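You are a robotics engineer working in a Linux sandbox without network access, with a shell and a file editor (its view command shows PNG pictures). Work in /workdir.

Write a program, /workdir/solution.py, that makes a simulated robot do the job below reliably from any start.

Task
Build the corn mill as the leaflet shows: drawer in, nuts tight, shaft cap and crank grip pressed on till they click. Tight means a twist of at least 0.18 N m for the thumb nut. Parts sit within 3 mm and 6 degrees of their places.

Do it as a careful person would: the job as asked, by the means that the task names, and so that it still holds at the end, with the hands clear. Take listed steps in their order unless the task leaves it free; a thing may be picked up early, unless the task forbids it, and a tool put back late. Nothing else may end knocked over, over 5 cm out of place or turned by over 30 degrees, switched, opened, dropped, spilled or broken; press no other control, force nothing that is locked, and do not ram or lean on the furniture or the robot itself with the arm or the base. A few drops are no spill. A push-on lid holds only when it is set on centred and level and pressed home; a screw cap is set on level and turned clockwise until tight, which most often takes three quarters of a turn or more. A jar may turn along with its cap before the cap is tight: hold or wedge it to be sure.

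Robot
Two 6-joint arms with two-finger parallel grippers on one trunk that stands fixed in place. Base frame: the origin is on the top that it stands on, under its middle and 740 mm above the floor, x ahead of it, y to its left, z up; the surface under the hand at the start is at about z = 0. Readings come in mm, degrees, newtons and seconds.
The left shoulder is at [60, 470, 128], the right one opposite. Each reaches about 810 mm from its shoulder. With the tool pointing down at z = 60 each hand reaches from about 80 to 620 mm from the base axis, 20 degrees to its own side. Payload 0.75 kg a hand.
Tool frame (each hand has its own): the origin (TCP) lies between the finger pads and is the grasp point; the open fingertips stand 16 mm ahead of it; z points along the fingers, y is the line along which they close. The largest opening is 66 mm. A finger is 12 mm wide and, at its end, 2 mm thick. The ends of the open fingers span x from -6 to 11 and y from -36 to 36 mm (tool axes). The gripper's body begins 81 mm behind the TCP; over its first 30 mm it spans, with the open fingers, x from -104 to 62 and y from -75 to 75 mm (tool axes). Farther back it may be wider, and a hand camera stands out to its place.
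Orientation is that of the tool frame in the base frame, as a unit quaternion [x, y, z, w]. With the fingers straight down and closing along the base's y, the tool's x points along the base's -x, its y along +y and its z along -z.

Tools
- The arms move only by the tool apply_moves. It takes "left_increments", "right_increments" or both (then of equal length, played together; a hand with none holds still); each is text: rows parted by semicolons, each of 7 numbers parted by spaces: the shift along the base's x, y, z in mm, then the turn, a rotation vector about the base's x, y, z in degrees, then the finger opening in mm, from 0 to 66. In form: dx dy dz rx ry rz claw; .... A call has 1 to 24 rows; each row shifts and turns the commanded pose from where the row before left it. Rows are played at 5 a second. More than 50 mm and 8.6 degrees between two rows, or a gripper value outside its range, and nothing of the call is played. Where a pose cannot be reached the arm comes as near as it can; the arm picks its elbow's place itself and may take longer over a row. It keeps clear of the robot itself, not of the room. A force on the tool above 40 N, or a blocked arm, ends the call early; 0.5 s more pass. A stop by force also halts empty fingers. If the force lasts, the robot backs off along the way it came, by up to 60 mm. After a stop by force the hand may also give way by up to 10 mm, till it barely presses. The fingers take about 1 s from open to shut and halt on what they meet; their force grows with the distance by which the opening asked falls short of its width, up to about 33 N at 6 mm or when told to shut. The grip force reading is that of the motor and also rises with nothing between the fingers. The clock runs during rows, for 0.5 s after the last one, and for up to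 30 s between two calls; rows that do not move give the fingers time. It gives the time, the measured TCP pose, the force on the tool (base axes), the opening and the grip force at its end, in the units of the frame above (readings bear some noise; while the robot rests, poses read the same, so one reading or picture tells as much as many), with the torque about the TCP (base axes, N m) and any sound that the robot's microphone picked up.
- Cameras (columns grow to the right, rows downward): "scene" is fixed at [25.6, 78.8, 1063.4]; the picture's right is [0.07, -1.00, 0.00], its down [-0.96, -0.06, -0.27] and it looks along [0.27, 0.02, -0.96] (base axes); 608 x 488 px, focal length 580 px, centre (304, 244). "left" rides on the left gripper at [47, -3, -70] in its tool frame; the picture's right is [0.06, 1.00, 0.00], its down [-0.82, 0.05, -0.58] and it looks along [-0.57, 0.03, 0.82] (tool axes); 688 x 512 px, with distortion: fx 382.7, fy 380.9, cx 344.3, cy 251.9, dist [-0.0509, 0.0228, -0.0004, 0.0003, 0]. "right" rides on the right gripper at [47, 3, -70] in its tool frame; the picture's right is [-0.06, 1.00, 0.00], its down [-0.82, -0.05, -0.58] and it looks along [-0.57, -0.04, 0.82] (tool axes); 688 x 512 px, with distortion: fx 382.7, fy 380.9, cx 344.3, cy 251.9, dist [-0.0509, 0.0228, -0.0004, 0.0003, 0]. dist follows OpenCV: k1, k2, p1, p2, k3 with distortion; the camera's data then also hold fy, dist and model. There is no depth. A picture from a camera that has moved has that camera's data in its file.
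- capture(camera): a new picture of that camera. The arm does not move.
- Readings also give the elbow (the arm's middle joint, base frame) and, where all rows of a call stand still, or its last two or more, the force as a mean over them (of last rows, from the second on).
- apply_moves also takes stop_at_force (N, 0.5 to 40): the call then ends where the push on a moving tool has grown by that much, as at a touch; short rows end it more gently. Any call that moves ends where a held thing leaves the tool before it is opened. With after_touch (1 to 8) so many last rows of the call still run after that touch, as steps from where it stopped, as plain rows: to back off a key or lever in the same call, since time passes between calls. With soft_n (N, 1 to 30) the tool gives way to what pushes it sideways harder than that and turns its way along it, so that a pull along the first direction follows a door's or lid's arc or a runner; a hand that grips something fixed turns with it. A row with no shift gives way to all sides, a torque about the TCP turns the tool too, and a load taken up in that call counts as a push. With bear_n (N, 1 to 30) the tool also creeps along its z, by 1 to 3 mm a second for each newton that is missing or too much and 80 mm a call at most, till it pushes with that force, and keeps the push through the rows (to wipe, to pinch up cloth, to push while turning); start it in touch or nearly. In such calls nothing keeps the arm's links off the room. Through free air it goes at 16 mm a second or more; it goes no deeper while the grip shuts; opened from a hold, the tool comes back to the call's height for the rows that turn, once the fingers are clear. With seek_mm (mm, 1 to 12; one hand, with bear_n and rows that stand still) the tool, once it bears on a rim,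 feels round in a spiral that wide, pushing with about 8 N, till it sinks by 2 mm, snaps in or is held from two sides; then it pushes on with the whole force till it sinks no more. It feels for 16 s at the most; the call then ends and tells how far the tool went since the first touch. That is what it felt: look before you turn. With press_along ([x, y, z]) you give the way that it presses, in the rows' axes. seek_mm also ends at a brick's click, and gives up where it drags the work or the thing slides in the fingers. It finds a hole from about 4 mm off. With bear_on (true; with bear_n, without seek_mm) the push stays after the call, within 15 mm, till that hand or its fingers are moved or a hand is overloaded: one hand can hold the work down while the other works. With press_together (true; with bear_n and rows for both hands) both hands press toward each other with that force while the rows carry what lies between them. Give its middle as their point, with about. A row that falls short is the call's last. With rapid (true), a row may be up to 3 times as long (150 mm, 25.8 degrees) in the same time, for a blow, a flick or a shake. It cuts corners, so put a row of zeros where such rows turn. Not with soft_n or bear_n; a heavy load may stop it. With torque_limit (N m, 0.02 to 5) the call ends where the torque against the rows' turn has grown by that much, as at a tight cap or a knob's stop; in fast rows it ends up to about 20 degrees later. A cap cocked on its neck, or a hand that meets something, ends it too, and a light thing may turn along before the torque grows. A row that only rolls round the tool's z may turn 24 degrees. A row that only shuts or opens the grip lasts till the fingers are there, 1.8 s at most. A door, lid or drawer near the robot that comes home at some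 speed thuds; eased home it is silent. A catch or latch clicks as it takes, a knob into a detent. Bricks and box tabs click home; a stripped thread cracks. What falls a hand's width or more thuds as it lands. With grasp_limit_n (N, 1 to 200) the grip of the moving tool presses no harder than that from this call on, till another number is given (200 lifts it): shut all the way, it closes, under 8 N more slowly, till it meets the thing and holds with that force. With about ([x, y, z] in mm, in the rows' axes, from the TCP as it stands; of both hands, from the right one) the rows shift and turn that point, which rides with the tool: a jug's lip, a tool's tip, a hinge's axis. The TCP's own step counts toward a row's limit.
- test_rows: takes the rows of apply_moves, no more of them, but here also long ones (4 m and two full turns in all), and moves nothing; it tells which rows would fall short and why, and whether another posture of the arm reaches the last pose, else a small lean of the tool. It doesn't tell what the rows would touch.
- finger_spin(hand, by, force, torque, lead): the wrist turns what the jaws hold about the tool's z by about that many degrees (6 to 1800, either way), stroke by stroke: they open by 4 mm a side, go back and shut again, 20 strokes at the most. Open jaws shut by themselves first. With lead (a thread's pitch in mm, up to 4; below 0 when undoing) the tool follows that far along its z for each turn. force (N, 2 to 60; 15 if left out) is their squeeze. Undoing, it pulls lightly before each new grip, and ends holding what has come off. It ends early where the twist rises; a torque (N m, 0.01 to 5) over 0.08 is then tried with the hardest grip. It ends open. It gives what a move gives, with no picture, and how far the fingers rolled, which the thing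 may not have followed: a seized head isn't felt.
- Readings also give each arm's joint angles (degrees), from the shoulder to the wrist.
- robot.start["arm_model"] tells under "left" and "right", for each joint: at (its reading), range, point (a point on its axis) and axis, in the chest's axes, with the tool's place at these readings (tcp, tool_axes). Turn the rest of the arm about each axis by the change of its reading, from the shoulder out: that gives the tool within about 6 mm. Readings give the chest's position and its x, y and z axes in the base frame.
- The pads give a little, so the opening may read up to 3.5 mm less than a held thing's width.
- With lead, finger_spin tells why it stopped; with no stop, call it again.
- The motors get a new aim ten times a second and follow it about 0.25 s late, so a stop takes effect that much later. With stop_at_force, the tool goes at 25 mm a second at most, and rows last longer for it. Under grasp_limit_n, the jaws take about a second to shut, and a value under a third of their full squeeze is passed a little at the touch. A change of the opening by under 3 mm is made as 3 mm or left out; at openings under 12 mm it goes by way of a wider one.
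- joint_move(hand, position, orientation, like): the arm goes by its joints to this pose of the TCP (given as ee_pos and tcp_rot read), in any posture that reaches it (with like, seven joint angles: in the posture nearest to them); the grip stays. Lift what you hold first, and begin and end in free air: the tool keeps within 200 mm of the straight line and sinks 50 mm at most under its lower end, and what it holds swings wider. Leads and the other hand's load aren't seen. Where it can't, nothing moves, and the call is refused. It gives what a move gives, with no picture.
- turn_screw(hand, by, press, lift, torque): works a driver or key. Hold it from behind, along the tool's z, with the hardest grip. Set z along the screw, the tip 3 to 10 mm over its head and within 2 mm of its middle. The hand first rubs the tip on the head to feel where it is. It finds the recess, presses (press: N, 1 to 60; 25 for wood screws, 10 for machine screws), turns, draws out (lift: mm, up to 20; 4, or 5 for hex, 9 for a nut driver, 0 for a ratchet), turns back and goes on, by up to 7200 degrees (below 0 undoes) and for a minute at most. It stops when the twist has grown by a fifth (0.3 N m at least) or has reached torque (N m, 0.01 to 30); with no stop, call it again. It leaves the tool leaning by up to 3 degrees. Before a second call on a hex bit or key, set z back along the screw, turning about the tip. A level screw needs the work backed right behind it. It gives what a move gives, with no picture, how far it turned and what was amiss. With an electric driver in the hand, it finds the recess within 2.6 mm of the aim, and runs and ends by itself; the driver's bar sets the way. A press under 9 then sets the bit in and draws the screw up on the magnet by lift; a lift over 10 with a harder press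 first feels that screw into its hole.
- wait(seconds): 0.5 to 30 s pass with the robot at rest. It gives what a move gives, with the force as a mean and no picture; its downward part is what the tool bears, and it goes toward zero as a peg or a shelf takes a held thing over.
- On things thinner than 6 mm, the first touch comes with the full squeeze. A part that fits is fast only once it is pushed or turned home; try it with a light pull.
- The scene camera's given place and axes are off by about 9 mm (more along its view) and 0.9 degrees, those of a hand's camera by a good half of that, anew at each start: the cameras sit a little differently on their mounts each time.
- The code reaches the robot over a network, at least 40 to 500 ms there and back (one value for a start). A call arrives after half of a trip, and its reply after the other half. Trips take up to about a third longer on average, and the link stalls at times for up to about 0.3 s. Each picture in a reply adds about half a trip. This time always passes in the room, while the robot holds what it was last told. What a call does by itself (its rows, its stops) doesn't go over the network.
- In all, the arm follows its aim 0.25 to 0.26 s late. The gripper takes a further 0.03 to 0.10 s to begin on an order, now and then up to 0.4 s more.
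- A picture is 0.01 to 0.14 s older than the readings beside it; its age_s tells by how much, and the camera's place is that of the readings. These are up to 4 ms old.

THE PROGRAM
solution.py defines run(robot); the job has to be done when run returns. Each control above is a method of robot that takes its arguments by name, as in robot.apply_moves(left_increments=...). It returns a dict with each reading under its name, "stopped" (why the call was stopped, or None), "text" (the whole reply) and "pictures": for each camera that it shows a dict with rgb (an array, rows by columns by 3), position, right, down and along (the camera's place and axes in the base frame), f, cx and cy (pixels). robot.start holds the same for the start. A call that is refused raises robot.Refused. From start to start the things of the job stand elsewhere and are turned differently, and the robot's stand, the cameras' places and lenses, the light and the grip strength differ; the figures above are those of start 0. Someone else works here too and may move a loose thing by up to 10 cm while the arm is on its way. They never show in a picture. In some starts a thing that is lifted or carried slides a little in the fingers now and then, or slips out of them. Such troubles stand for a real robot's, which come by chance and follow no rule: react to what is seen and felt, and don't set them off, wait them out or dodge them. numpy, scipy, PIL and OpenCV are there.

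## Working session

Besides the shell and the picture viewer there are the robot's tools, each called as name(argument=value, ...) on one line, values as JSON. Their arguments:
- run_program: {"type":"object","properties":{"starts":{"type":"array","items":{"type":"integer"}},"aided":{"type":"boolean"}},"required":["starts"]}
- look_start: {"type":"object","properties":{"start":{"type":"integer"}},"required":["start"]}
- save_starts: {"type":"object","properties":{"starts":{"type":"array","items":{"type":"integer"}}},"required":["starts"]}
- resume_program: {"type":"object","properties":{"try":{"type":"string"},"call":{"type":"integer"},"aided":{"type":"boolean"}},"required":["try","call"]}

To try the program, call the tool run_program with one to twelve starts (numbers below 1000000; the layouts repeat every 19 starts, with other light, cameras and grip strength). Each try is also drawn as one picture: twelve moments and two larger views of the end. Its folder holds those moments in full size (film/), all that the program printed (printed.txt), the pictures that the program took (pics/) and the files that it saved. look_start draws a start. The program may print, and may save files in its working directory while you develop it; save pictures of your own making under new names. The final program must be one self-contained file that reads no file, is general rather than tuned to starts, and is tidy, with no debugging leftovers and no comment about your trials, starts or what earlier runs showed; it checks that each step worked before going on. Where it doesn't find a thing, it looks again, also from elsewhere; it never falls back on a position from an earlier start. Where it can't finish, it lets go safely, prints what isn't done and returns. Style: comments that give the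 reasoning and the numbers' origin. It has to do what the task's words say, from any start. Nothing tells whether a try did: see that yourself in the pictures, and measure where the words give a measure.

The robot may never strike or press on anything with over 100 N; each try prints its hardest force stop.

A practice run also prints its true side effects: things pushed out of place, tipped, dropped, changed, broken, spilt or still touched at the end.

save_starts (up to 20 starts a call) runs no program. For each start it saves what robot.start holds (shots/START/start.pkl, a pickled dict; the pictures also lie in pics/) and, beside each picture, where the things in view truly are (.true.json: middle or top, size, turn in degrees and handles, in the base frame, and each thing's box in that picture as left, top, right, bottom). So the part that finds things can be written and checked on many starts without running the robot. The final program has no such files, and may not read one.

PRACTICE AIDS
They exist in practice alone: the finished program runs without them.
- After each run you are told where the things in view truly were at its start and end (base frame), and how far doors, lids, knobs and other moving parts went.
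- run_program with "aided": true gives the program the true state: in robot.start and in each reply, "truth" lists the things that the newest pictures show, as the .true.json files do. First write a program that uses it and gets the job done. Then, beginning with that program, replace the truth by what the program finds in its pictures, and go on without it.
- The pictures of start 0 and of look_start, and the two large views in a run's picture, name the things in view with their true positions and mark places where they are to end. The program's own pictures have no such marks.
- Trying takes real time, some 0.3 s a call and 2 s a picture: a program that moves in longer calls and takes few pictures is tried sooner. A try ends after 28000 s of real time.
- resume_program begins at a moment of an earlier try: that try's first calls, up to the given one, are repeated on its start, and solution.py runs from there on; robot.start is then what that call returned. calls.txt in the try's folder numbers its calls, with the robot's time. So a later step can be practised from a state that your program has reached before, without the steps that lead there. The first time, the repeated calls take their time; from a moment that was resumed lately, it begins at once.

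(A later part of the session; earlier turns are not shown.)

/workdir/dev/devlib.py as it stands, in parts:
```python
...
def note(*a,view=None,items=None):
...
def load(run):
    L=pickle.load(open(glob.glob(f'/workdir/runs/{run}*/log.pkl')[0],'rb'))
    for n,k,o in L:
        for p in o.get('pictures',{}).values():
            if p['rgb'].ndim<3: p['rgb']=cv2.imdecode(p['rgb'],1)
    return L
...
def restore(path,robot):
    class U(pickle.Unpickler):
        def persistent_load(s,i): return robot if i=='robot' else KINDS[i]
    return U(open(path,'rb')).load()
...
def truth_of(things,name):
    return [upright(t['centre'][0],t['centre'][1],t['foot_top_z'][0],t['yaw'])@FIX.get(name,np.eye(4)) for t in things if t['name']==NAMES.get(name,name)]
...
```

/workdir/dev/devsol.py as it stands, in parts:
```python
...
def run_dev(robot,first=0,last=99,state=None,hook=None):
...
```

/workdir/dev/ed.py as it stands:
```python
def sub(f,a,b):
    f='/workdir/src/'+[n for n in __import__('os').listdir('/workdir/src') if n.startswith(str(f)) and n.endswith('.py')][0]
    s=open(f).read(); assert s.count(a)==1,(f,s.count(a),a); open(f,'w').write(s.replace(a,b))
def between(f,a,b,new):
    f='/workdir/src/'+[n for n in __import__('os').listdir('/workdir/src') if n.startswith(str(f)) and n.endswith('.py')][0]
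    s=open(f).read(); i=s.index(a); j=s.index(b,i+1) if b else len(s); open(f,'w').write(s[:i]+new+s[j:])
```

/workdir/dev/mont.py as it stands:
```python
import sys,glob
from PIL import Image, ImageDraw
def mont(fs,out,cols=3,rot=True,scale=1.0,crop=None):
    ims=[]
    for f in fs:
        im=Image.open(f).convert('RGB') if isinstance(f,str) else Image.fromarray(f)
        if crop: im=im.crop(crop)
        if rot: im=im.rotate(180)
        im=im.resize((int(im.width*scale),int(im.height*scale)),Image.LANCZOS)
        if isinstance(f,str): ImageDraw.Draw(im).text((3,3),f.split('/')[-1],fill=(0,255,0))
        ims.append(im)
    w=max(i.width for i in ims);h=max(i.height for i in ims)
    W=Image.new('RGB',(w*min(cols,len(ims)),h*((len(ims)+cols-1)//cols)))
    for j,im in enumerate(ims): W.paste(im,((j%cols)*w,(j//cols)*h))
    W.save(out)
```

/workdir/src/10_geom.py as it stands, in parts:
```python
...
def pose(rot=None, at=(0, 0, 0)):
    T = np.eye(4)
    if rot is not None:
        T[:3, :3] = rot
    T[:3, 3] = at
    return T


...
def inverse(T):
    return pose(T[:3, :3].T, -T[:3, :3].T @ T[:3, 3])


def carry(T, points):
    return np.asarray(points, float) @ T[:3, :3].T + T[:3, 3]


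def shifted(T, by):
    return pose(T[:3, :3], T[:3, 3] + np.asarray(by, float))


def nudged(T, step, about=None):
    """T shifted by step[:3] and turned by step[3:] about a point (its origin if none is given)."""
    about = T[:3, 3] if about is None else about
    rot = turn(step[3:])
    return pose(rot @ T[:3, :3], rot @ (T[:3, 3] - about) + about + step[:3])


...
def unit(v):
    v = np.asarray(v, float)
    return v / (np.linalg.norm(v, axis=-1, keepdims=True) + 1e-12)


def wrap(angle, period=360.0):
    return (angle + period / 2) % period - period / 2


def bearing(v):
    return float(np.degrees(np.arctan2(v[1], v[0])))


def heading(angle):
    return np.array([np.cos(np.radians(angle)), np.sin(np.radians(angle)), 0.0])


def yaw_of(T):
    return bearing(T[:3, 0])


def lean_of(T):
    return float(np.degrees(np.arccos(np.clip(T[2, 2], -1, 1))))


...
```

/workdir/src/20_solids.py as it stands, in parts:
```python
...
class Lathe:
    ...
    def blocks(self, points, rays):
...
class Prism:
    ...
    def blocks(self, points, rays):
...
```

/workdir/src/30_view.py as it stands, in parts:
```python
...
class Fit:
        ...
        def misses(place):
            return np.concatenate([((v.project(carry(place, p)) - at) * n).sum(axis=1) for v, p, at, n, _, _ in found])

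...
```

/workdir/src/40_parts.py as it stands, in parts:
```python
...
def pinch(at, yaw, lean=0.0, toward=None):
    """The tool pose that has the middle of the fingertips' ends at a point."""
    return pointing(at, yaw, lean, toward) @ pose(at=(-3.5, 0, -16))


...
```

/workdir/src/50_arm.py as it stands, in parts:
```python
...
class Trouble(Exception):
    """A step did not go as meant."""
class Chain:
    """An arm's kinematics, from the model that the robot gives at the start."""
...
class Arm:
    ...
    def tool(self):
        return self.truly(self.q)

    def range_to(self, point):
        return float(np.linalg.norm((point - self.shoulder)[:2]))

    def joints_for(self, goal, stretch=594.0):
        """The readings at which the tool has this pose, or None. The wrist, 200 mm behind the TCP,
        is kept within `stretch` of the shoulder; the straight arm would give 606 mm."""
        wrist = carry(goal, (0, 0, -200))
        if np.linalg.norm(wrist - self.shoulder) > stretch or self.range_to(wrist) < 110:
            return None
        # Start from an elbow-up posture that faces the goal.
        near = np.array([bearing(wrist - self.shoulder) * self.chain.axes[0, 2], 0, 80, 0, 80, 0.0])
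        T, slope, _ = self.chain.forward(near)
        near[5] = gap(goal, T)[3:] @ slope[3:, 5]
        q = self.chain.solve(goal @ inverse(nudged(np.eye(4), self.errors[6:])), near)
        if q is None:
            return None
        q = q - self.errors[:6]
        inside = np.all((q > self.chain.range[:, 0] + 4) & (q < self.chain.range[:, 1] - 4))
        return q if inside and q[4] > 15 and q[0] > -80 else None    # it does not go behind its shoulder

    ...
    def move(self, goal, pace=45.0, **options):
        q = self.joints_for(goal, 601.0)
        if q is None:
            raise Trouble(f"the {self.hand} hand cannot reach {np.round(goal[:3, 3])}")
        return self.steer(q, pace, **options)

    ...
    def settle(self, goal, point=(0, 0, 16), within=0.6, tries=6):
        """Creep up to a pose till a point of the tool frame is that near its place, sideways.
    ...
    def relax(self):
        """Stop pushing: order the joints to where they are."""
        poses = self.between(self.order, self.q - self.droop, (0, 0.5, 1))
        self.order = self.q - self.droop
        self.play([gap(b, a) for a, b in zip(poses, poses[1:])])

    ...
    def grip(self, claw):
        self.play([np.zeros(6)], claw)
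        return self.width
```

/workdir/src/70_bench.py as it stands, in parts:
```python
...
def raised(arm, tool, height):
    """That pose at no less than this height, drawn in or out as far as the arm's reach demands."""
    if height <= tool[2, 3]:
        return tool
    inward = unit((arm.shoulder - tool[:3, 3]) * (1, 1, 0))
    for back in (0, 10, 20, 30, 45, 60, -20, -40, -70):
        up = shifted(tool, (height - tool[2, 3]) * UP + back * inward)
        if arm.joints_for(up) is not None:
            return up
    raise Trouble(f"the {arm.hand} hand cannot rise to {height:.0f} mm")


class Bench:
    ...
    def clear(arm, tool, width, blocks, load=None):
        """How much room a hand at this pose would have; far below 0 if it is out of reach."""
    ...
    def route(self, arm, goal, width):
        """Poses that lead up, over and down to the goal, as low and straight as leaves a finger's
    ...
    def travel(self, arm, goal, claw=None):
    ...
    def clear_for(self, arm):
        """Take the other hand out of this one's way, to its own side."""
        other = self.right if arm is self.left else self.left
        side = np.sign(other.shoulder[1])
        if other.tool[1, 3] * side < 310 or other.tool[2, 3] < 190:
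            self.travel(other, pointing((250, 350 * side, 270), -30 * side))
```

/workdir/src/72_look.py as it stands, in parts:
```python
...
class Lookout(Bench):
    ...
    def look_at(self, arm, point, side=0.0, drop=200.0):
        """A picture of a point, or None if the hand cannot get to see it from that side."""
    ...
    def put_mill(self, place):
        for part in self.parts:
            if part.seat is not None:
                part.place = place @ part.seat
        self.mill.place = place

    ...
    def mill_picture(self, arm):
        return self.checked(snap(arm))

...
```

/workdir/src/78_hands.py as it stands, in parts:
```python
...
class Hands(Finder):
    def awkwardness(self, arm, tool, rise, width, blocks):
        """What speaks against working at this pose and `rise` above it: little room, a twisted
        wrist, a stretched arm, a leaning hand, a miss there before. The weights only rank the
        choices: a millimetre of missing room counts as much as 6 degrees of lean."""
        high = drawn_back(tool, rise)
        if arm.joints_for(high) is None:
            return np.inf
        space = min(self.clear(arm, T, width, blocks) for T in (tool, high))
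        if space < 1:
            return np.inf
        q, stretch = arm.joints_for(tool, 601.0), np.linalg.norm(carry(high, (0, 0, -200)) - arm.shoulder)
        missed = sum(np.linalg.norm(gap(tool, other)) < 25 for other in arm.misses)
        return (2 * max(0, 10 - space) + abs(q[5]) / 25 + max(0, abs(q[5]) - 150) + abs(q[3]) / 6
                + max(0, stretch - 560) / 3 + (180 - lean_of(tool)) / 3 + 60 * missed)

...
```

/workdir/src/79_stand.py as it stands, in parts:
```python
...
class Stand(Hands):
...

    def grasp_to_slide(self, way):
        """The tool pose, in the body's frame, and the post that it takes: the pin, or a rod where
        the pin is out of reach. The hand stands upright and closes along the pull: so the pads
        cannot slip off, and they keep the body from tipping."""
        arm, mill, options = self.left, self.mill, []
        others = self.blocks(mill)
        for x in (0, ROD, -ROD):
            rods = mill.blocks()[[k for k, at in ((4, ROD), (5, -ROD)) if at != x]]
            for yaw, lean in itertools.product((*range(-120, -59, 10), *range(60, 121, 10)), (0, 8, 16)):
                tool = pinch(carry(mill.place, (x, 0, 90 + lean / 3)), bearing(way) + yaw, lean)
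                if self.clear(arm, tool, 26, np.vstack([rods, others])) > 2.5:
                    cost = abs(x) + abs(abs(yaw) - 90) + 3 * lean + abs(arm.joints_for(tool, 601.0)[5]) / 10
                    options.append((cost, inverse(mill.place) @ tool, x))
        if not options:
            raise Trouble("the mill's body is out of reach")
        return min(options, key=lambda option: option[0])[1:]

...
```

```bash
cd /workdir; grep -v -E "^[0-9]* *(detect|tray|still)" runs/037_start80/notes.txt | sed -n 1,60p | cut -c1-170; grep -c . runs/037_start80/notes.txt; grep -E "TROUBLE|stopped|STEP" runs/037_start80/notes.txt | cut -c1-200; ls runs/037_start80/*.pkl; sed -n 1,80p dev/devlib.py
```

```text
0 ## STEP 0 find the parts
2 spot mill 0.86 307
4 spot mill 0.88 333
4 gold 0.25
6 mill 0.89 335 [0.4 1.2 -2.4 1.3 -0.8 -0.0]
8 mill 0.87 305 [0.4 0.1 -2.6 0.4 0.3 -0.2]
10 mill 0.90 316 [2.5 -1.2 0.5 -0.1 -0.4 0.3]
13 mill 0.91 350 [-4.3 22.4 8.2 2.5 -0.7 0.5]
15 mill 0.91 314 [1.5 -0.1 0.2 0.2 -0.3 -0.0]
17 mill 0.92 298 [0.6 -0.1 0.4 0.1 -0.0 -0.1]
20 mill 0.88 341 [0.6 0.6 0.0 0.1 -0.1 0.2]
50 == STATE 0 find the parts 50 t None
50 ## STEP 1 put the drawer in
50 stand [433.5 -15.4] [209.5 56.6] [121.5 112.6]
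53 mill 0.92 227 [0.0 0.6 0.3 0.1 0.1 0.0]
62 pull False 89.91 2.00 [-7.0 -1.2 12.2] [26.6 -27.1 -0.4] 7.80
63 pull False 80.34 1.86 [-11.5 -4.4 15.0] [26.3 -24.4 -4.0] 7.80
64 pull False 65.85 1.59 [-13.9 -6.8 17.0] [22.4 -21.2 -6.0] 7.80
65 pull False 48.46 1.73 [-14.4 -7.4 18.0] [22.7 -23.7 -8.1] 7.80
66 stopped stopped in row 5 (left hand): the force on the tool passed its limit at 40 N (the readings are from after the  7.80 [-10.7 14.5 -4.6]
66 pull True 28.93 2.19 [-14.4 -7.4 18.0] [-10.7 14.5 -4.6] 7.80
68 pull False 17.73 2.43 [-16.5 -7.4 18.0] [21.8 -23.2 -10.2] 7.80
75 turned 35.00
75 mill 0.89 288 [-0.2 -1.4 -0.0 -0.0 -0.1 -0.9]
75 stand [380.9 24.4] [188.9 16.4]
77 mill 0.83 203 [-0.8 0.6 0.2 -0.0 -0.0 -0.0]
84 pull False 139.80 -0.22 [-8.0 -4.9 10.7] [26.8 -28.5 -4.2] 7.80
85 pull False 139.15 -0.64 [-16.0 -11.6 10.6] [21.4 -16.4 -11.4] 7.80
86 pull False 138.34 -0.76 [-24.0 -18.9 8.7] [6.1 5.6 -15.7] 7.80
87 pull False 136.78 -0.07 [-32.0 -24.9 8.7] [6.6 10.0 -10.9] 7.80
88 pull False 133.93 1.02 [-29.9 -22.7 8.4] [6.5 4.3 -11.8] 7.80
89 pull False 110.24 3.12 [-37.9 -23.9 11.4] [27.5 -20.1 -3.4] 7.80
90 pull False 106.56 2.06 [-40.8 -23.6 14.0] [24.6 -18.7 -4.7] 7.80
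91 pull False 91.38 2.68 [-40.6 -21.9 15.9] [24.7 -20.9 -6.2] 7.80
92 pull False 70.85 4.61 [-40.0 -19.1 17.4] [20.0 -17.5 -7.1] 7.80
93 pull False 49.65 6.24 [-37.9 -17.6 18.0] [18.2 -18.0 -8.1] 7.80
94 pull False 26.17 3.99 [-34.3 -14.5 17.2] [15.6 -17.5 -12.9] 7.80
101 turned 35.00
101 mill 0.82 285 [-0.3 0.0 -0.0 -0.1 -0.0 -1.3]
101 stand [240.0 13.9] [152.0 21.9]
103 mill 0.89 223 [0.4 1.1 -0.3 0.0 -0.1 -0.0]
112 pull False 88.40 4.95 [-8.0 -1.1 13.6] [15.2 -23.0 2.9] 7.80
113 pull False 86.52 5.86 [-16.0 -4.7 15.6] [13.8 -15.7 -5.9] 7.80
114 pull False 85.34 5.62 [-24.0 -9.9 16.4] [11.4 0.5 -9.0] 7.80
115 pull False 82.73 5.99 [-25.3 -11.8 15.7] [2.8 12.4 -12.8] 7.80
116 pull False 64.71 6.38 [-33.3 -13.0 18.0] [19.0 -14.0 -1.1] 7.50
117 pull False 64.31 6.28 [-39.6 -12.9 18.0] [15.1 -5.9 -4.8] 7.80
118 pull False 54.72 6.38 [-42.5 -12.8 18.0] [17.1 -12.6 -4.0] 7.80
119 pull False 39.55 6.08 [-41.3 -11.2 18.0] [15.9 -12.1 -5.1] 7.80
120 pull False 17.69 5.80 [-42.2 -9.6 18.0] [15.7 -9.7 -3.1] 7.80
127 turned 10.00
127 mill 0.92 294 [1.0 -0.8 -0.3 -0.0 -0.0 -1.4]
127 stand [149.6 17.2]
129 mill 0.88 303 [0.7 0.9 0.2 -0.0 0.0 0.0]
131 sight drawer 0.67 179 [-0.5 -0.4 0.0 0.0 0.1 0.4] 0.83
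142 held drawer 0.70 124 4.20 [1.1 0.0 0.6 0.7 0.6 -0.2]
146 feed (7, -6, 1) [1.2 -3.0 -4.8 -1.0 -0.2 0.1] [-2.8 8.9 -2.4]
147 feed (7, 3, 1) [0.6 -3.1 -3.2 -0.9 0.0 0.6] [1.2 -2.1 -10.9]
148 feed (12, 3, 0.6) [-0.7 -2.1 -0.7 -0.9 -0.0 0.3] [4.6 -10.3 -4.8]
149 feed (18, 2, 0.3) [-0.2 -0.4 -3.0 -0.6 -0.0 0.6] [1.5 -2.8 3.5]
381
0 ## STEP 0 find the parts
50 ## STEP 1 put the drawer in
66 stopped stopped in row 5 (left hand): the force on the tool passed its limit at 40 N (the readings are from after the  7.80 [-10.7 14.5 -4.6]
176 ## STEP 2 place the body
212 ## STEP 3 set the spring on
263 ## STEP 4 set the burr shaft on
326 ## STEP 5 set the ring burr on
390 ## STEP 6 set the hopper on
454 ## STEP 7 set the first pillar on
507 ## STEP 8 set the second pillar on
565 ## STEP 9 set the bridge on
603 ## STEP 10 tighten the first nut
770 stopped stopped in row 7 (left hand): the torque grew by the amount asked; the commanded pose is now the measured one 23.80 [1.2 -4.0 4.5]
806 ## STEP 11 tighten the second nut
809 TROUBLE the thumb nut is no longer where it was
961 stopped stopped in row 4 (left hand): the torque grew by the amount asked; the commanded pose is now the measured one 24.00 [0.2 -0.6 0.9]
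990 ## STEP 12 set the collar on
1050 ## STEP 13 set the crank on
1108 ## STEP 14 press the shaft cap on
1139 ## STEP 15 press the crank grip on
1192 ## STEP 16 turn the crank to its place
1194 ## STEP 17 see that the drawer has stayed in
runs/037_start80/fits.pkl
runs/037_start80/log.pkl
runs/037_start80/state_1050.pkl
runs/037_start80/state_1108.pkl
runs/037_start80/state_1139.pkl
runs/037_start80/state_1192.pkl
runs/037_start80/state_1194.pkl
runs/037_start80/state_1208.pkl
runs/037_start80/state_176.pkl
runs/037_start80/state_212.pkl
runs/037_start80/state_263.pkl
runs/037_start80/state_326.pkl
runs/037_start80/state_390.pkl
runs/037_start80/state_454.pkl
runs/037_start80/state_50.pkl
runs/037_start80/state_507.pkl
runs/037_start80/state_565.pkl
runs/037_start80/state_603.pkl
runs/037_start80/state_806.pkl
runs/037_start80/state_990.pkl
import sys,glob,pickle,json,time,os,io,traceback
sys.path.insert(0,'/workdir/dev')
NOTES=[]; CTX={}
def fmt(x):
    if isinstance(x,np.ndarray): return '['+' '.join(f'{v:.1f}' for v in x.ravel())+']'
    if isinstance(x,(float,np.floating)): return f'{x:.2f}'
    return str(x)[:110]
def note(*a,view=None,items=None):
    rb=CTX.get('robot'); n=(len(rb.L)-1+rb.base) if rb else 0
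    line=f'{n} '+' '.join(fmt(x) for x in a)
    if view is not None and rb:
        os.makedirs('dbg',exist_ok=True); k=len(NOTES); NOTES.append(1)
        with open('fits.pkl','ab') as f: pickle.dump(dict(name=a[0],n=n,i=len(rb.L)-1,place=view.place,tool=getattr(view,'tool',None),hand=view.arm.hand if hasattr(view,'arm') else None,width=view.arm.width if hasattr(view,'arm') else None,found=[i[1] for i in items],args=a[1:]),f)
        cv2.imwrite(f'dbg/{n:04d}_{k:03d}_{str(a[0]).replace(" ","_")}.jpg',draw(view,[(i[0],i[1],(0,255,0),i[2]) for i in items],2,gam=.75)[:,:,::-1],[1,88])
    if rb:
        with open('notes.txt','a') as f: f.write(line+'\n')
    else: print(line)
for f in sorted(glob.glob(os.environ.get('SRC','/workdir/src')+'/[1-8]*.py')):
    exec(compile(open(f).read(),f,'exec'))
from mont import mont
np.set_printoptions(precision=2,suppress=True,linewidth=200)
class Log:
    def __init__(s,robot,base=0):
        s.r=robot; s.L=[('start',{},robot.start)]; s.start=robot.start; s.Refused=robot.Refused; s.base=base; CTX['robot']=s
    def __getattr__(s,n):
        def f(**k):
            o=getattr(s.r,n)(**k); s.L.append((n,k,o)); return o
        return f
    def save(s):
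        for n,k,o in s.L:
            for p in o.get('pictures',{}).values(): p['rgb']=cv2.imencode('.png',np.asarray(p['rgb']))[1]
        pickle.dump(s.L,open('log.pkl','wb'))
def load(run):
    L=pickle.load(open(glob.glob(f'/workdir/runs/{run}*/log.pkl')[0],'rb'))
    for n,k,o in L:
        for p in o.get('pictures',{}).values():
            if p['rgb'].ndim<3: p['rgb']=cv2.imdecode(p['rgb'],1)
    return L
KINDS={k.name:k for k in list(globals().values()) if isinstance(k,Kind)}
class P(pickle.Pickler):
    def persistent_id(s,o): return o.name if isinstance(o,Kind) else 'robot' if isinstance(o,Log) else None
def keep(job,name):
    rb=CTX['robot']; n=len(rb.L)-1+rb.base
    with open(f'state_{n}.pkl','wb') as f: P(f).dump(job)
    note('== STATE',name,n,'t',job.robot.L[-1][2].get('time_s') if hasattr(job.robot,'L') else 0)
def restore(path,robot):
    class U(pickle.Unpickler):
        def persistent_load(s,i): return robot if i=='robot' else KINDS[i]
    return U(open(path,'rb')).load()
NAMES={'mill body':'mill body','drawer':'meal drawer','spring':'burr spring','pillar':'brass pillar','bridge':'mill bridge','collar':'shaft collar','burr tray':'mill burr tray','drawer tray':'mill drawer tray'}
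FIX={'mill body':pose(at=(0,-3,0)),'crank':upright(0,39,0,-90),'bridge':upright(0,0,0,90),'burr tray':upright(0,0,0,90),'drawer tray':upright(0,0,0,90)}
def truth_of(things,name):
    return [upright(t['centre'][0],t['centre'][1],t['foot_top_z'][0],t['yaw'])@FIX.get(name,np.eye(4)) for t in things if t['name']==NAMES.get(name,name)]
def layout_truth(start):
    B=truth_of(start['truth'],'mill body')[0]
    for s in range(19):
        T=max((json.load(open(f))['things'] for f in glob.glob(f'/workdir/shots/{s}/pics/*.true.json')),key=len)
        if np.abs(gap(truth_of(T,'mill body')[0],B)).max()<3: return T
def fill_from_truth(job,start):
    T=layout_truth(start); used={}
    job.trays[0].place=truth_of(T,'burr tray')[0]
    for t in [job.mill]+job.parts:
        k=used[t.kind.name]=used.get(t.kind.name,-1)+1; t.place=truth_of(T,t.kind.name)[k]
    job.trays[1].place=levelled(job.parts[7].place@pose(at=(-50,70,0)),0)
def tell(job,robot,names=None):
    o=robot.capture(camera='scene'); T=o.get('truth',[]); B=truth_of(T,'mill body')
    for t in T:
        if B and t['name']!='mill body' and np.hypot(*(np.array(t['centre'])-B[0][:3,3])[:2])<110 and (not names or NAMES.get(names,names)==t['name']):
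            note('TRUE',t['name'],carry(inverse(B[0]),t['centre']),t['foot_top_z'],'yaw',wrap(t['yaw']-yaw_of(B[0])),'tilt',t['tilt'])
def draw(view,items,scale=2,crop=None,gam=0.7,pad=25):
    im=(255*(view.rgb/255)**gam).astype('uint8')
    im=cv2.resize(im,None,fx=scale,fy=scale,interpolation=cv2.INTER_CUBIC); allp=[]
    for it in items:
        sh,pl=it[:2]; col=it[2] if len(it)>2 else (0,255,0)
        p,r,w=view.outline(sh,pl,it[3] if len(it)>3 else (),4.0)
        px=view.project(carry(pl,p)); allp.append(px)
        for q in (px+.5)*scale-.5: cv2.circle(im,tuple(np.rint(q*16).astype(int)),12,col,-1,cv2.LINE_AA,4)
    if crop=='auto':
        a=np.vstack(allp)
        if len(a)==0: return im
```

```bash
cd /workdir/dev; cat > /tmp/t1.py <<'EOF'
import sys; sys.path.insert(0,'/workdir/dev')
from devlib import *
class D: pass
job=restore('/workdir/runs/037_start80/state_50.pkl',D()); arm=job.left; P0=job.mill.place.copy()
print(arm.shoulder, arm.range_to(job.mill.at))
for d in (-12,-8,-4,-2,0,2,4,8):
    job.put_mill(shifted(P0,d*unit((P0[:3,3]-arm.shoulder)*(1,1,0))))
    to=np.array([209.5,56.6,0]); g,post=job.grasp_to_slide(to-job.mill.at); tool=job.mill.place@g
    way=[raised(arm,tool,215)]+[raised(arm,tool,tool[2,3]+r) for r in (60,35,12)]+[tool]
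    rods=job.mill.blocks()[[k for k,at in ((4,ROD),(5,-ROD)) if at!=post]]
    cl=[min(job.clear(arm,shifted(a,s*(b-a)[:3,3]),26,rods) for s in np.linspace(0,1,8)) for a,b in zip(way,way[1:])]
    print(d,'post',post,'lean',round(180-lean_of(tool)),'drawn in',[round(np.linalg.norm((T-tool)[:2,3])) for T in way],'room',np.round(cl))
EOF
OMP_NUM_THREADS=1 python3 /tmp/t1.py
```

```text
[ 59.9 470.1 128.1] 612.6209854181527
-12 post 58.1 lean 0 drawn in [45, 10, 0, 0, 0] room [63. 38. 21. 21.]
-8 post 58.1 lean 0 drawn in [45, 20, 10, 0, 0] room [63. 38. 22. 22.]
-4 post 58.1 lean 0 drawn in [45, 20, 10, 0, 0] room [63. 38. 23. 23.]
-2 post 58.1 lean 0 drawn in [45, 20, 10, 0, 0] room [63. 38. 23. 23.]
0 post 58.1 lean 0 drawn in [45, 20, 10, 0, 0] room [63. 38. 24. 24.]
2 post 58.1 lean 0 drawn in [45, 30, 20, 10, 0] room [63. 41. 33. 24.]
4 post 58.1 lean 0 drawn in [60, 30, 20, 10, 0] room [63. 42. 33. 25.]
8 post 58.1 lean 0 drawn in [60, 30, 20, 10, 0] room [85. 75. 65. 56.]
```

```bash
cd /workdir/dev; cat > /tmp/t2.py <<'EOF'
import sys; sys.path.insert(0,'/workdir/dev')
from devlib import *
rows=[]
for d in sorted(glob.glob('/workdir/shots/*'),key=lambda d:(int(d.split('/')[-1])%19,int(d.split('/')[-1]))):
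    s=int(d.split('/')[-1]); T=max((json.load(open(f))['things'] for f in glob.glob(d+'/pics/*.true.json')),key=len)
    B=truth_of(T,'mill body')
    if not B: continue
    B=B[0]; st=pickle.load(open(d+'/start.pkl','rb')); sh=Chain(st,'left').points[1]
    rows.append((s%19,s,B[:2,3].round(),round(yaw_of(B)),[round(np.linalg.norm((carry(B,(x,0,0))-sh)[:2])) for x in (0,ROD,-ROD)],sh.round()))
for r in rows: print(*r)
EOF
OMP_NUM_THREADS=1 python3 /tmp/t2.py; sed -n 72,140p ../src/79_stand.py
```

```text
0 0 [337. 118.] 178 [448, 413, 487] [ 60. 470. 128.]
1 1 [379.  29.] 14 [544, 568, 525] [ 60. 470. 128.]
2 2 [348. 131.] -78 [445, 496, 394] [ 60. 470. 128.]
3 3 [362. 110.] -31 [470, 525, 415] [ 60. 470. 128.]
4 4 [436.  -8.] 102 [608, 557, 661] [ 60. 470. 128.]
5 5 [393. 110.] -167 [491, 465, 522] [ 60. 470. 128.]
6 6 [314. 129.] -77 [425, 479, 373] [ 60. 470. 128.]
7 7 [334.  56.] -145 [496, 501, 498] [ 60. 470. 128.]
8 8 [304.  12.] -123 [520, 550, 494] [ 60. 470. 128.]
9 9 [353.  50.] -132 [512, 528, 502] [ 60. 470. 128.]
10 10 [352.  -7.] 83 [560, 515, 606] [ 60. 470. 128.]
11 11 [373. 152.] -122 [447, 464, 437] [ 60. 470. 128.]
12 12 [368. 146.] 175 [448, 406, 493] [ 60. 470. 128.]
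13 13 [400. 124.] -34 [486, 543, 429] [ 60. 470. 128.]
14 14 [435.  99.] 2 [528, 569, 490] [ 60. 470. 128.]
15 15 [352. 161.] 18 [425, 453, 404] [ 60. 470. 128.]
16 16 [359. 120.] 108 [461, 408, 515] [ 60. 470. 128.]
17 17 [355. -14.] -98 [567, 613, 523] [ 60. 470. 128.]
18 18 [337. 130.] -178 [438, 406, 476] [ 60. 470. 128.]
        others = self.blocks(mill)
        for x in (0, ROD, -ROD):
            rods = mill.blocks()[[k for k, at in ((4, ROD), (5, -ROD)) if at != x]]
            for yaw, lean in itertools.product((*range(-120, -59, 10), *range(60, 121, 10)), (0, 8, 16)):
                tool = pinch(carry(mill.place, (x, 0, 90 + lean / 3)), bearing(way) + yaw, lean)
                if self.clear(arm, tool, 26, np.vstack([rods, others])) > 2.5:
                    cost = abs(x) + abs(abs(yaw) - 90) + 3 * lean + abs(arm.joints_for(tool, 601.0)[5]) / 10
                    options.append((cost, inverse(mill.place) @ tool, x))
        if not options:
            raise Trouble("the mill's body is out of reach")
        return min(options, key=lambda option: option[0])[1:]

    def slide_mill(self, to):
        """The body weighs some 2.5 kg, too much to lift, so it is drawn over the table."""
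        arm, mill = self.left, self.mill
        grasp, post = self.grasp_to_slide(to - mill.at)
        self.clear_for(arm)
        self.travel(arm, raised(arm, mill.place @ grasp, 215), 26)
        self.mill_picture(arm)
        tool, way = mill.place @ grasp, (to - mill.at) * (1, 1, 0)
        way *= min(1.0, (90 if post else 140) / np.linalg.norm(way))    # it turns as it goes, most when drawn by a rod
        for rise in (60, 35, 12):
            arm.go(raised(arm, tool, tool[2, 3] + rise), 20)
        arm.settle(tool, within=1.5, tries=3)
        if not 4 < arm.grip(0) < 13:
            arm.grip(26)
            raise Trouble("the fingers did not close on the mill's pin")
        lead, along, stopped = np.array([0, 0, 8.0]), unit(way), True
        for _ in range(30):
            gone = arm.tool[:3, 3] - tool[:3, 3]
            left = (way - gone) @ along
            if left < 6 or gone[2] > 9 or arm.width < 3:
                break
            # The hand draws up by some 10 N, which eases the friction, and its order runs ahead.
            if stopped:
                arm.move(shifted(tool, gone * (1, 1, 0) + lead[2] * UP), 8, learn=False)
            aim = tool[:3, 3] + along * (gone @ along + min(left, 20))
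            stopped = arm.move(pose(tool[:3, :3], aim + lead), 6, learn=False)
            miss = (aim - arm.tool[:3, 3]) * (1, 1, 0)
            lead = lead + np.clip(0.6 * miss, -8, 8) * (not stopped)
            lead[2] = np.clip(lead[2] + 0.4 * (arm.force[2] + 11), 0, 18)
            note("pull", bool(stopped), left, gone[2], lead, arm.force, arm.width)
        moved = (arm.tool[:3, 3] - tool[:3, 3]) * (1, 1, 0)
        arm.go(shifted(tool, moved), 10, learn=False)
        arm.relax()
        arm.grip(30)
        self.put_mill(shifted(mill.place, moved))
        self.mark = None
        arm.go(shifted(arm.tool, 50 * UP), 20)
        arm.go(raised(arm, arm.tool, 225), 30)
        view = self.look_at(arm, mill.at + 60 * UP, 0, 215)
        if view is not None:
            turned = [nudged(mill.place, np.r_[np.zeros(5), yaw], carry(mill.place, (post, 0, 0)))
                      for yaw in range(-85, 86, 5)]
            self.put_mill(levelled(max((slide(view, BODY, T, 12, blur=2) for T in turned), key=lambda t: t[1])[0], 0.0))
            note("turned", yaw_of(mill.place) - yaw_of(turned[17]))
        if view is None or not self.sight_mill(view, True):
            self.lose_mill()
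            raise Trouble("the mill is not seen after sliding it")

    def place_mill(self, with_lane):
        # The longer it takes, the more a stand has to gain over the present one.
        while self.slides < 14:
            stops = self.plan_stand(with_lane, 60 * 1.7 ** max(0, self.slides - 1))
            note("stand", self.mill.at[:2], *(p[:2] for p in stops))
            if not stops:
                return
            self.slides += 1
            self.slide_mill(stops[0])
```

```bash
cd /workdir/dev; cat > /tmp/e7.py <<'EOF'
import sys; sys.path.insert(0,'/workdir/dev')
from ed import *
between(79,"    def grasp_to_slide(self, way):","        view = self.look_at(arm, mill.at + 60 * UP, 0, 215)\n        if view is not None:\n            turned",'''    def way_down(self, tool):
        """Poses by which the open hand comes down round a post, from above the rods' tops. A
        stretched arm cannot hold it upright so high. Drawn in, a finger would run against the
        post, so the hand leans out about its fingertips, which gains 3.8 mm a degree."""
        arm, stops = self.left, []
        tilt = np.cross(heading(bearing(tool[:3, 3] - arm.shoulder)), UP)
        for high in (shifted(tool, rise * UP) for rise in (110, 60, 35, 12)):
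            leaned = (nudged(high, np.r_[0, 0, 0, lean * tilt], carry(high, (3.5, 0, 16))) for lean in range(0, 25, 2))
            stops.append(next((T for T in leaned if arm.joints_for(T) is not None), high))
        return stops

    def grasp_to_slide(self, way):
        """The tool pose, in the body's frame, the post that it takes and the opening to come with.
        That is the pin, or a rod where the pin is out of reach. The hand stands upright and closes
        along the pull: so the pads cannot slip off, and they keep the body from tipping."""
        arm, mill, best = self.left, self.mill, (np.inf,)
        for x, claw in ((0, 26), (ROD, 40), (-ROD, 40)):    # between the rods there is little room
            rods = mill.blocks()[[k for k, at in ((4, ROD), (5, -ROD)) if at != x]]
            blocks = np.vstack([rods, self.blocks(mill)])
            for lean, yaw in itertools.product((0, 8, 16), (*range(-120, -59, 10), *range(60, 121, 10))):
                tool = pinch(carry(mill.place, (x, 0, 90 + lean / 3)), bearing(way) + yaw, lean)
                cost = abs(x) + abs(abs(yaw) - 90) + 3 * lean
                if cost < best[0] and self.clear(arm, tool, claw, blocks) > 2.5:
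                    stops = self.way_down(tool)
                    cost += abs(arm.joints_for(tool, 601.0)[5]) / 10 + 60 * sum(map(arm.misses_at, stops + [tool]))
                    if cost < best[0] and all(self.clear(arm, T, claw, blocks) > 2.5 for T in stops):
                        best = (cost, inverse(mill.place) @ tool, x, claw)
        if best[0] == np.inf:
            raise Trouble("the mill's body is out of reach")
        return best[1:]

    def pull(self, tool, way):
        """Draw the gripped post along a way, from the pose at which it was taken."""
        arm, lead, along, stopped = self.left, np.array([0, 0, 8.0]), unit(way), True
        for _ in range(30):
            gone = arm.tool[:3, 3] - tool[:3, 3]
            left = (way - gone) @ along
            if left < 6 or gone[2] > 9 or arm.width < 3:
                break
            # The hand draws up by some 10 N, which eases the friction, and its order runs ahead.
            if stopped:
                arm.move(shifted(tool, gone * (1, 1, 0) + lead[2] * UP), 8, learn=False)
            aim = tool[:3, 3] + along * (gone @ along + min(left, 20))
            stopped = arm.move(pose(tool[:3, :3], aim + lead), 6, learn=False)
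            miss = (aim - arm.tool[:3, 3]) * (1, 1, 0)
            lead = lead + np.clip(0.6 * miss, -8, 8) * (not stopped)
            lead[2] = np.clip(lead[2] + 0.4 * (arm.force[2] + 11), 0, 18)
            note("pull", bool(stopped), left, gone[2], lead, arm.force, arm.width)
        moved = (arm.tool[:3, 3] - tool[:3, 3]) * (1, 1, 0)
        self.put_mill(shifted(self.mill.place, moved))
        arm.go(shifted(tool, moved), 10, learn=False)
        arm.relax()

    def slide_mill(self, to):
        """The body weighs some 2.5 kg, too much to lift, so it is drawn over the table."""
        arm, mill = self.left, self.mill
        grasp, post, claw = self.grasp_to_slide(to - mill.at)
        self.clear_for(arm)
        self.travel(arm, self.way_down(mill.place @ grasp)[0], claw)
        self.mill_picture(arm)
        tool, way = mill.place @ grasp, (to - mill.at) * (1, 1, 0)
        way *= min(1.0, (90 if post else 140) / np.linalg.norm(way))    # it turns as it goes, most when drawn by a rod
        note("slide", post, way, np.array([180 - lean_of(T) for T in self.way_down(tool)]))
        self.mark = None
        try:
            for stop in self.way_down(tool)[1:]:
                arm.go(stop, 20)
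            arm.settle(tool, within=1.5, tries=3)
            if not 4 < arm.grip(0) < 13:
                arm.misses.append(tool)
                raise Trouble("the fingers did not close on the mill's post")
            self.pull(tool, way)
        finally:
            # Whatever has happened, the fingers have to leave the post the way they came.
            arm.grip(claw + 4)
            for stop in self.way_down(pose(tool[:3, :3], (*arm.tool[:2, 3], tool[2, 3])))[::-1]:
                if stop[2, 3] > arm.tool[2, 3] + 15:
                    arm.go(stop, 25)
''')
sub(78,"""        missed = sum(np.linalg.norm(gap(tool, other)) < 25 for other in arm.misses)
""","")
sub(78,"+ (180 - lean_of(tool)) / 3 + 60 * missed)","+ (180 - lean_of(tool)) / 3 + 60 * arm.misses_at(tool))")
sub(50,"""    def joints_for(self, goal, stretch=594.0):""","""    def misses_at(self, tool):
        return sum(np.linalg.norm(gap(tool, other)) < 25 for other in self.misses)

    def joints_for(self, goal, stretch=594.0):""")
EOF
python3 /tmp/e7.py
cat > /tmp/t1.py <<'EOF'
import sys; sys.path.insert(0,'/workdir/dev')
from devlib import *
class D: pass
job=restore('/workdir/runs/037_start80/state_50.pkl',D()); arm=job.left; P0=job.mill.place.copy()
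for d in (-100,-60,-30,-12,-4,0,4,8,14,20,30):
    job.put_mill(shifted(P0,d*unit((P0[:3,3]-arm.shoulder)*(1,1,0))))
    to=np.array([209.5,56.6,0]); t0=time.time()
    try: g,post,claw=job.grasp_to_slide(to-job.mill.at)
    except Trouble as e: print(d,e); continue
    tool=job.mill.place@g; way=job.way_down(tool)+[tool]; t=time.time()-t0
    # densely sampled posts against the pads
    posts=np.array([carry(job.mill.place,(x,0,z)) for x,top in ((0,PIN_TOP),(ROD,ROD_TOP),(-ROD,ROD_TOP)) for z in np.arange(80,top,4) if x==post])
    def side(T):
        p=carry(inverse(T),posts); p=p[(p[:,2]<16)&(p[:,2]>-81)]
        return claw/2-3.8-np.abs(p[:,1]).max() if len(p) else 99
    qs=[arm.joints_for(T,601)+arm.errors[:6] for T in way]
    cl=[min(side(T@nudged(np.eye(4),arm.errors[6:])) for T in arm.between(a,b,np.linspace(0,1,8))) for a,b in zip(qs,qs[1:])]
    print(d,'post',post,'leans',[round(180-lean_of(T)) for T in way],'pad room',np.round(cl),'yaw',round(wrap(bearing(-tool[:3,0])-bearing(to-job.mill.at))),'route',job.route(arm,way[0],66) is not None,f'{t:.1f}s')
EOF
OMP_NUM_THREADS=1 python3 /tmp/t1.py
```

```text
-100 post 0 leans [0, 0, 0, 0, 0] pad room [99. 99. 99.  9.] yaw 70 route True 0.1s
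-60 post 0 leans [10, 4, 2, 0, 0] pad room [99. 99. 99.  9.] yaw 80 route True 0.2s
-30 post 0 leans [18, 13, 11, 9, 8] pad room [99. 99. 99.  9.] yaw 90 route True 0.1s
-12 post 58.1 leans [10, 2, 0, 0, 0] pad room [15. 15. 16. 16.] yaw 90 route True 0.2s
-4 post 58.1 leans [12, 4, 2, 0, 0] pad room [14. 14. 15. 16.] yaw 90 route True 0.2s
0 post 58.1 leans [12, 6, 4, 0, 0] pad room [14. 13. 13. 16.] yaw 90 route True 0.2s
4 post 58.1 leans [12, 6, 4, 2, 0] pad room [14. 13. 13. 14.] yaw 90 route True 0.1s
8 post 58.1 leans [12, 6, 4, 2, 0] pad room [14. 13. 13. 14.] yaw -90 route True 0.1s
14 post 58.1 leans [17, 12, 11, 8, 8] pad room [14. 13. 13. 16.] yaw 90 route True 0.1s
20 post 58.1 leans [19, 14, 11, 9, 8] pad room [13. 13. 13. 14.] yaw 90 route True 0.0s
30 post 58.1 leans [24, 20, 18, 17, 16] pad room [14. 13. 13. 14.] yaw 90 route True 0.1s
```

```bash
cd /workdir; cat > solution.py <<'EOF'
import sys,os; sys.path.insert(0,'/workdir/dev')
from devsol import *
def run(robot):
    run_dev(robot,0,2)
EOF
```

```text
(no output)
```

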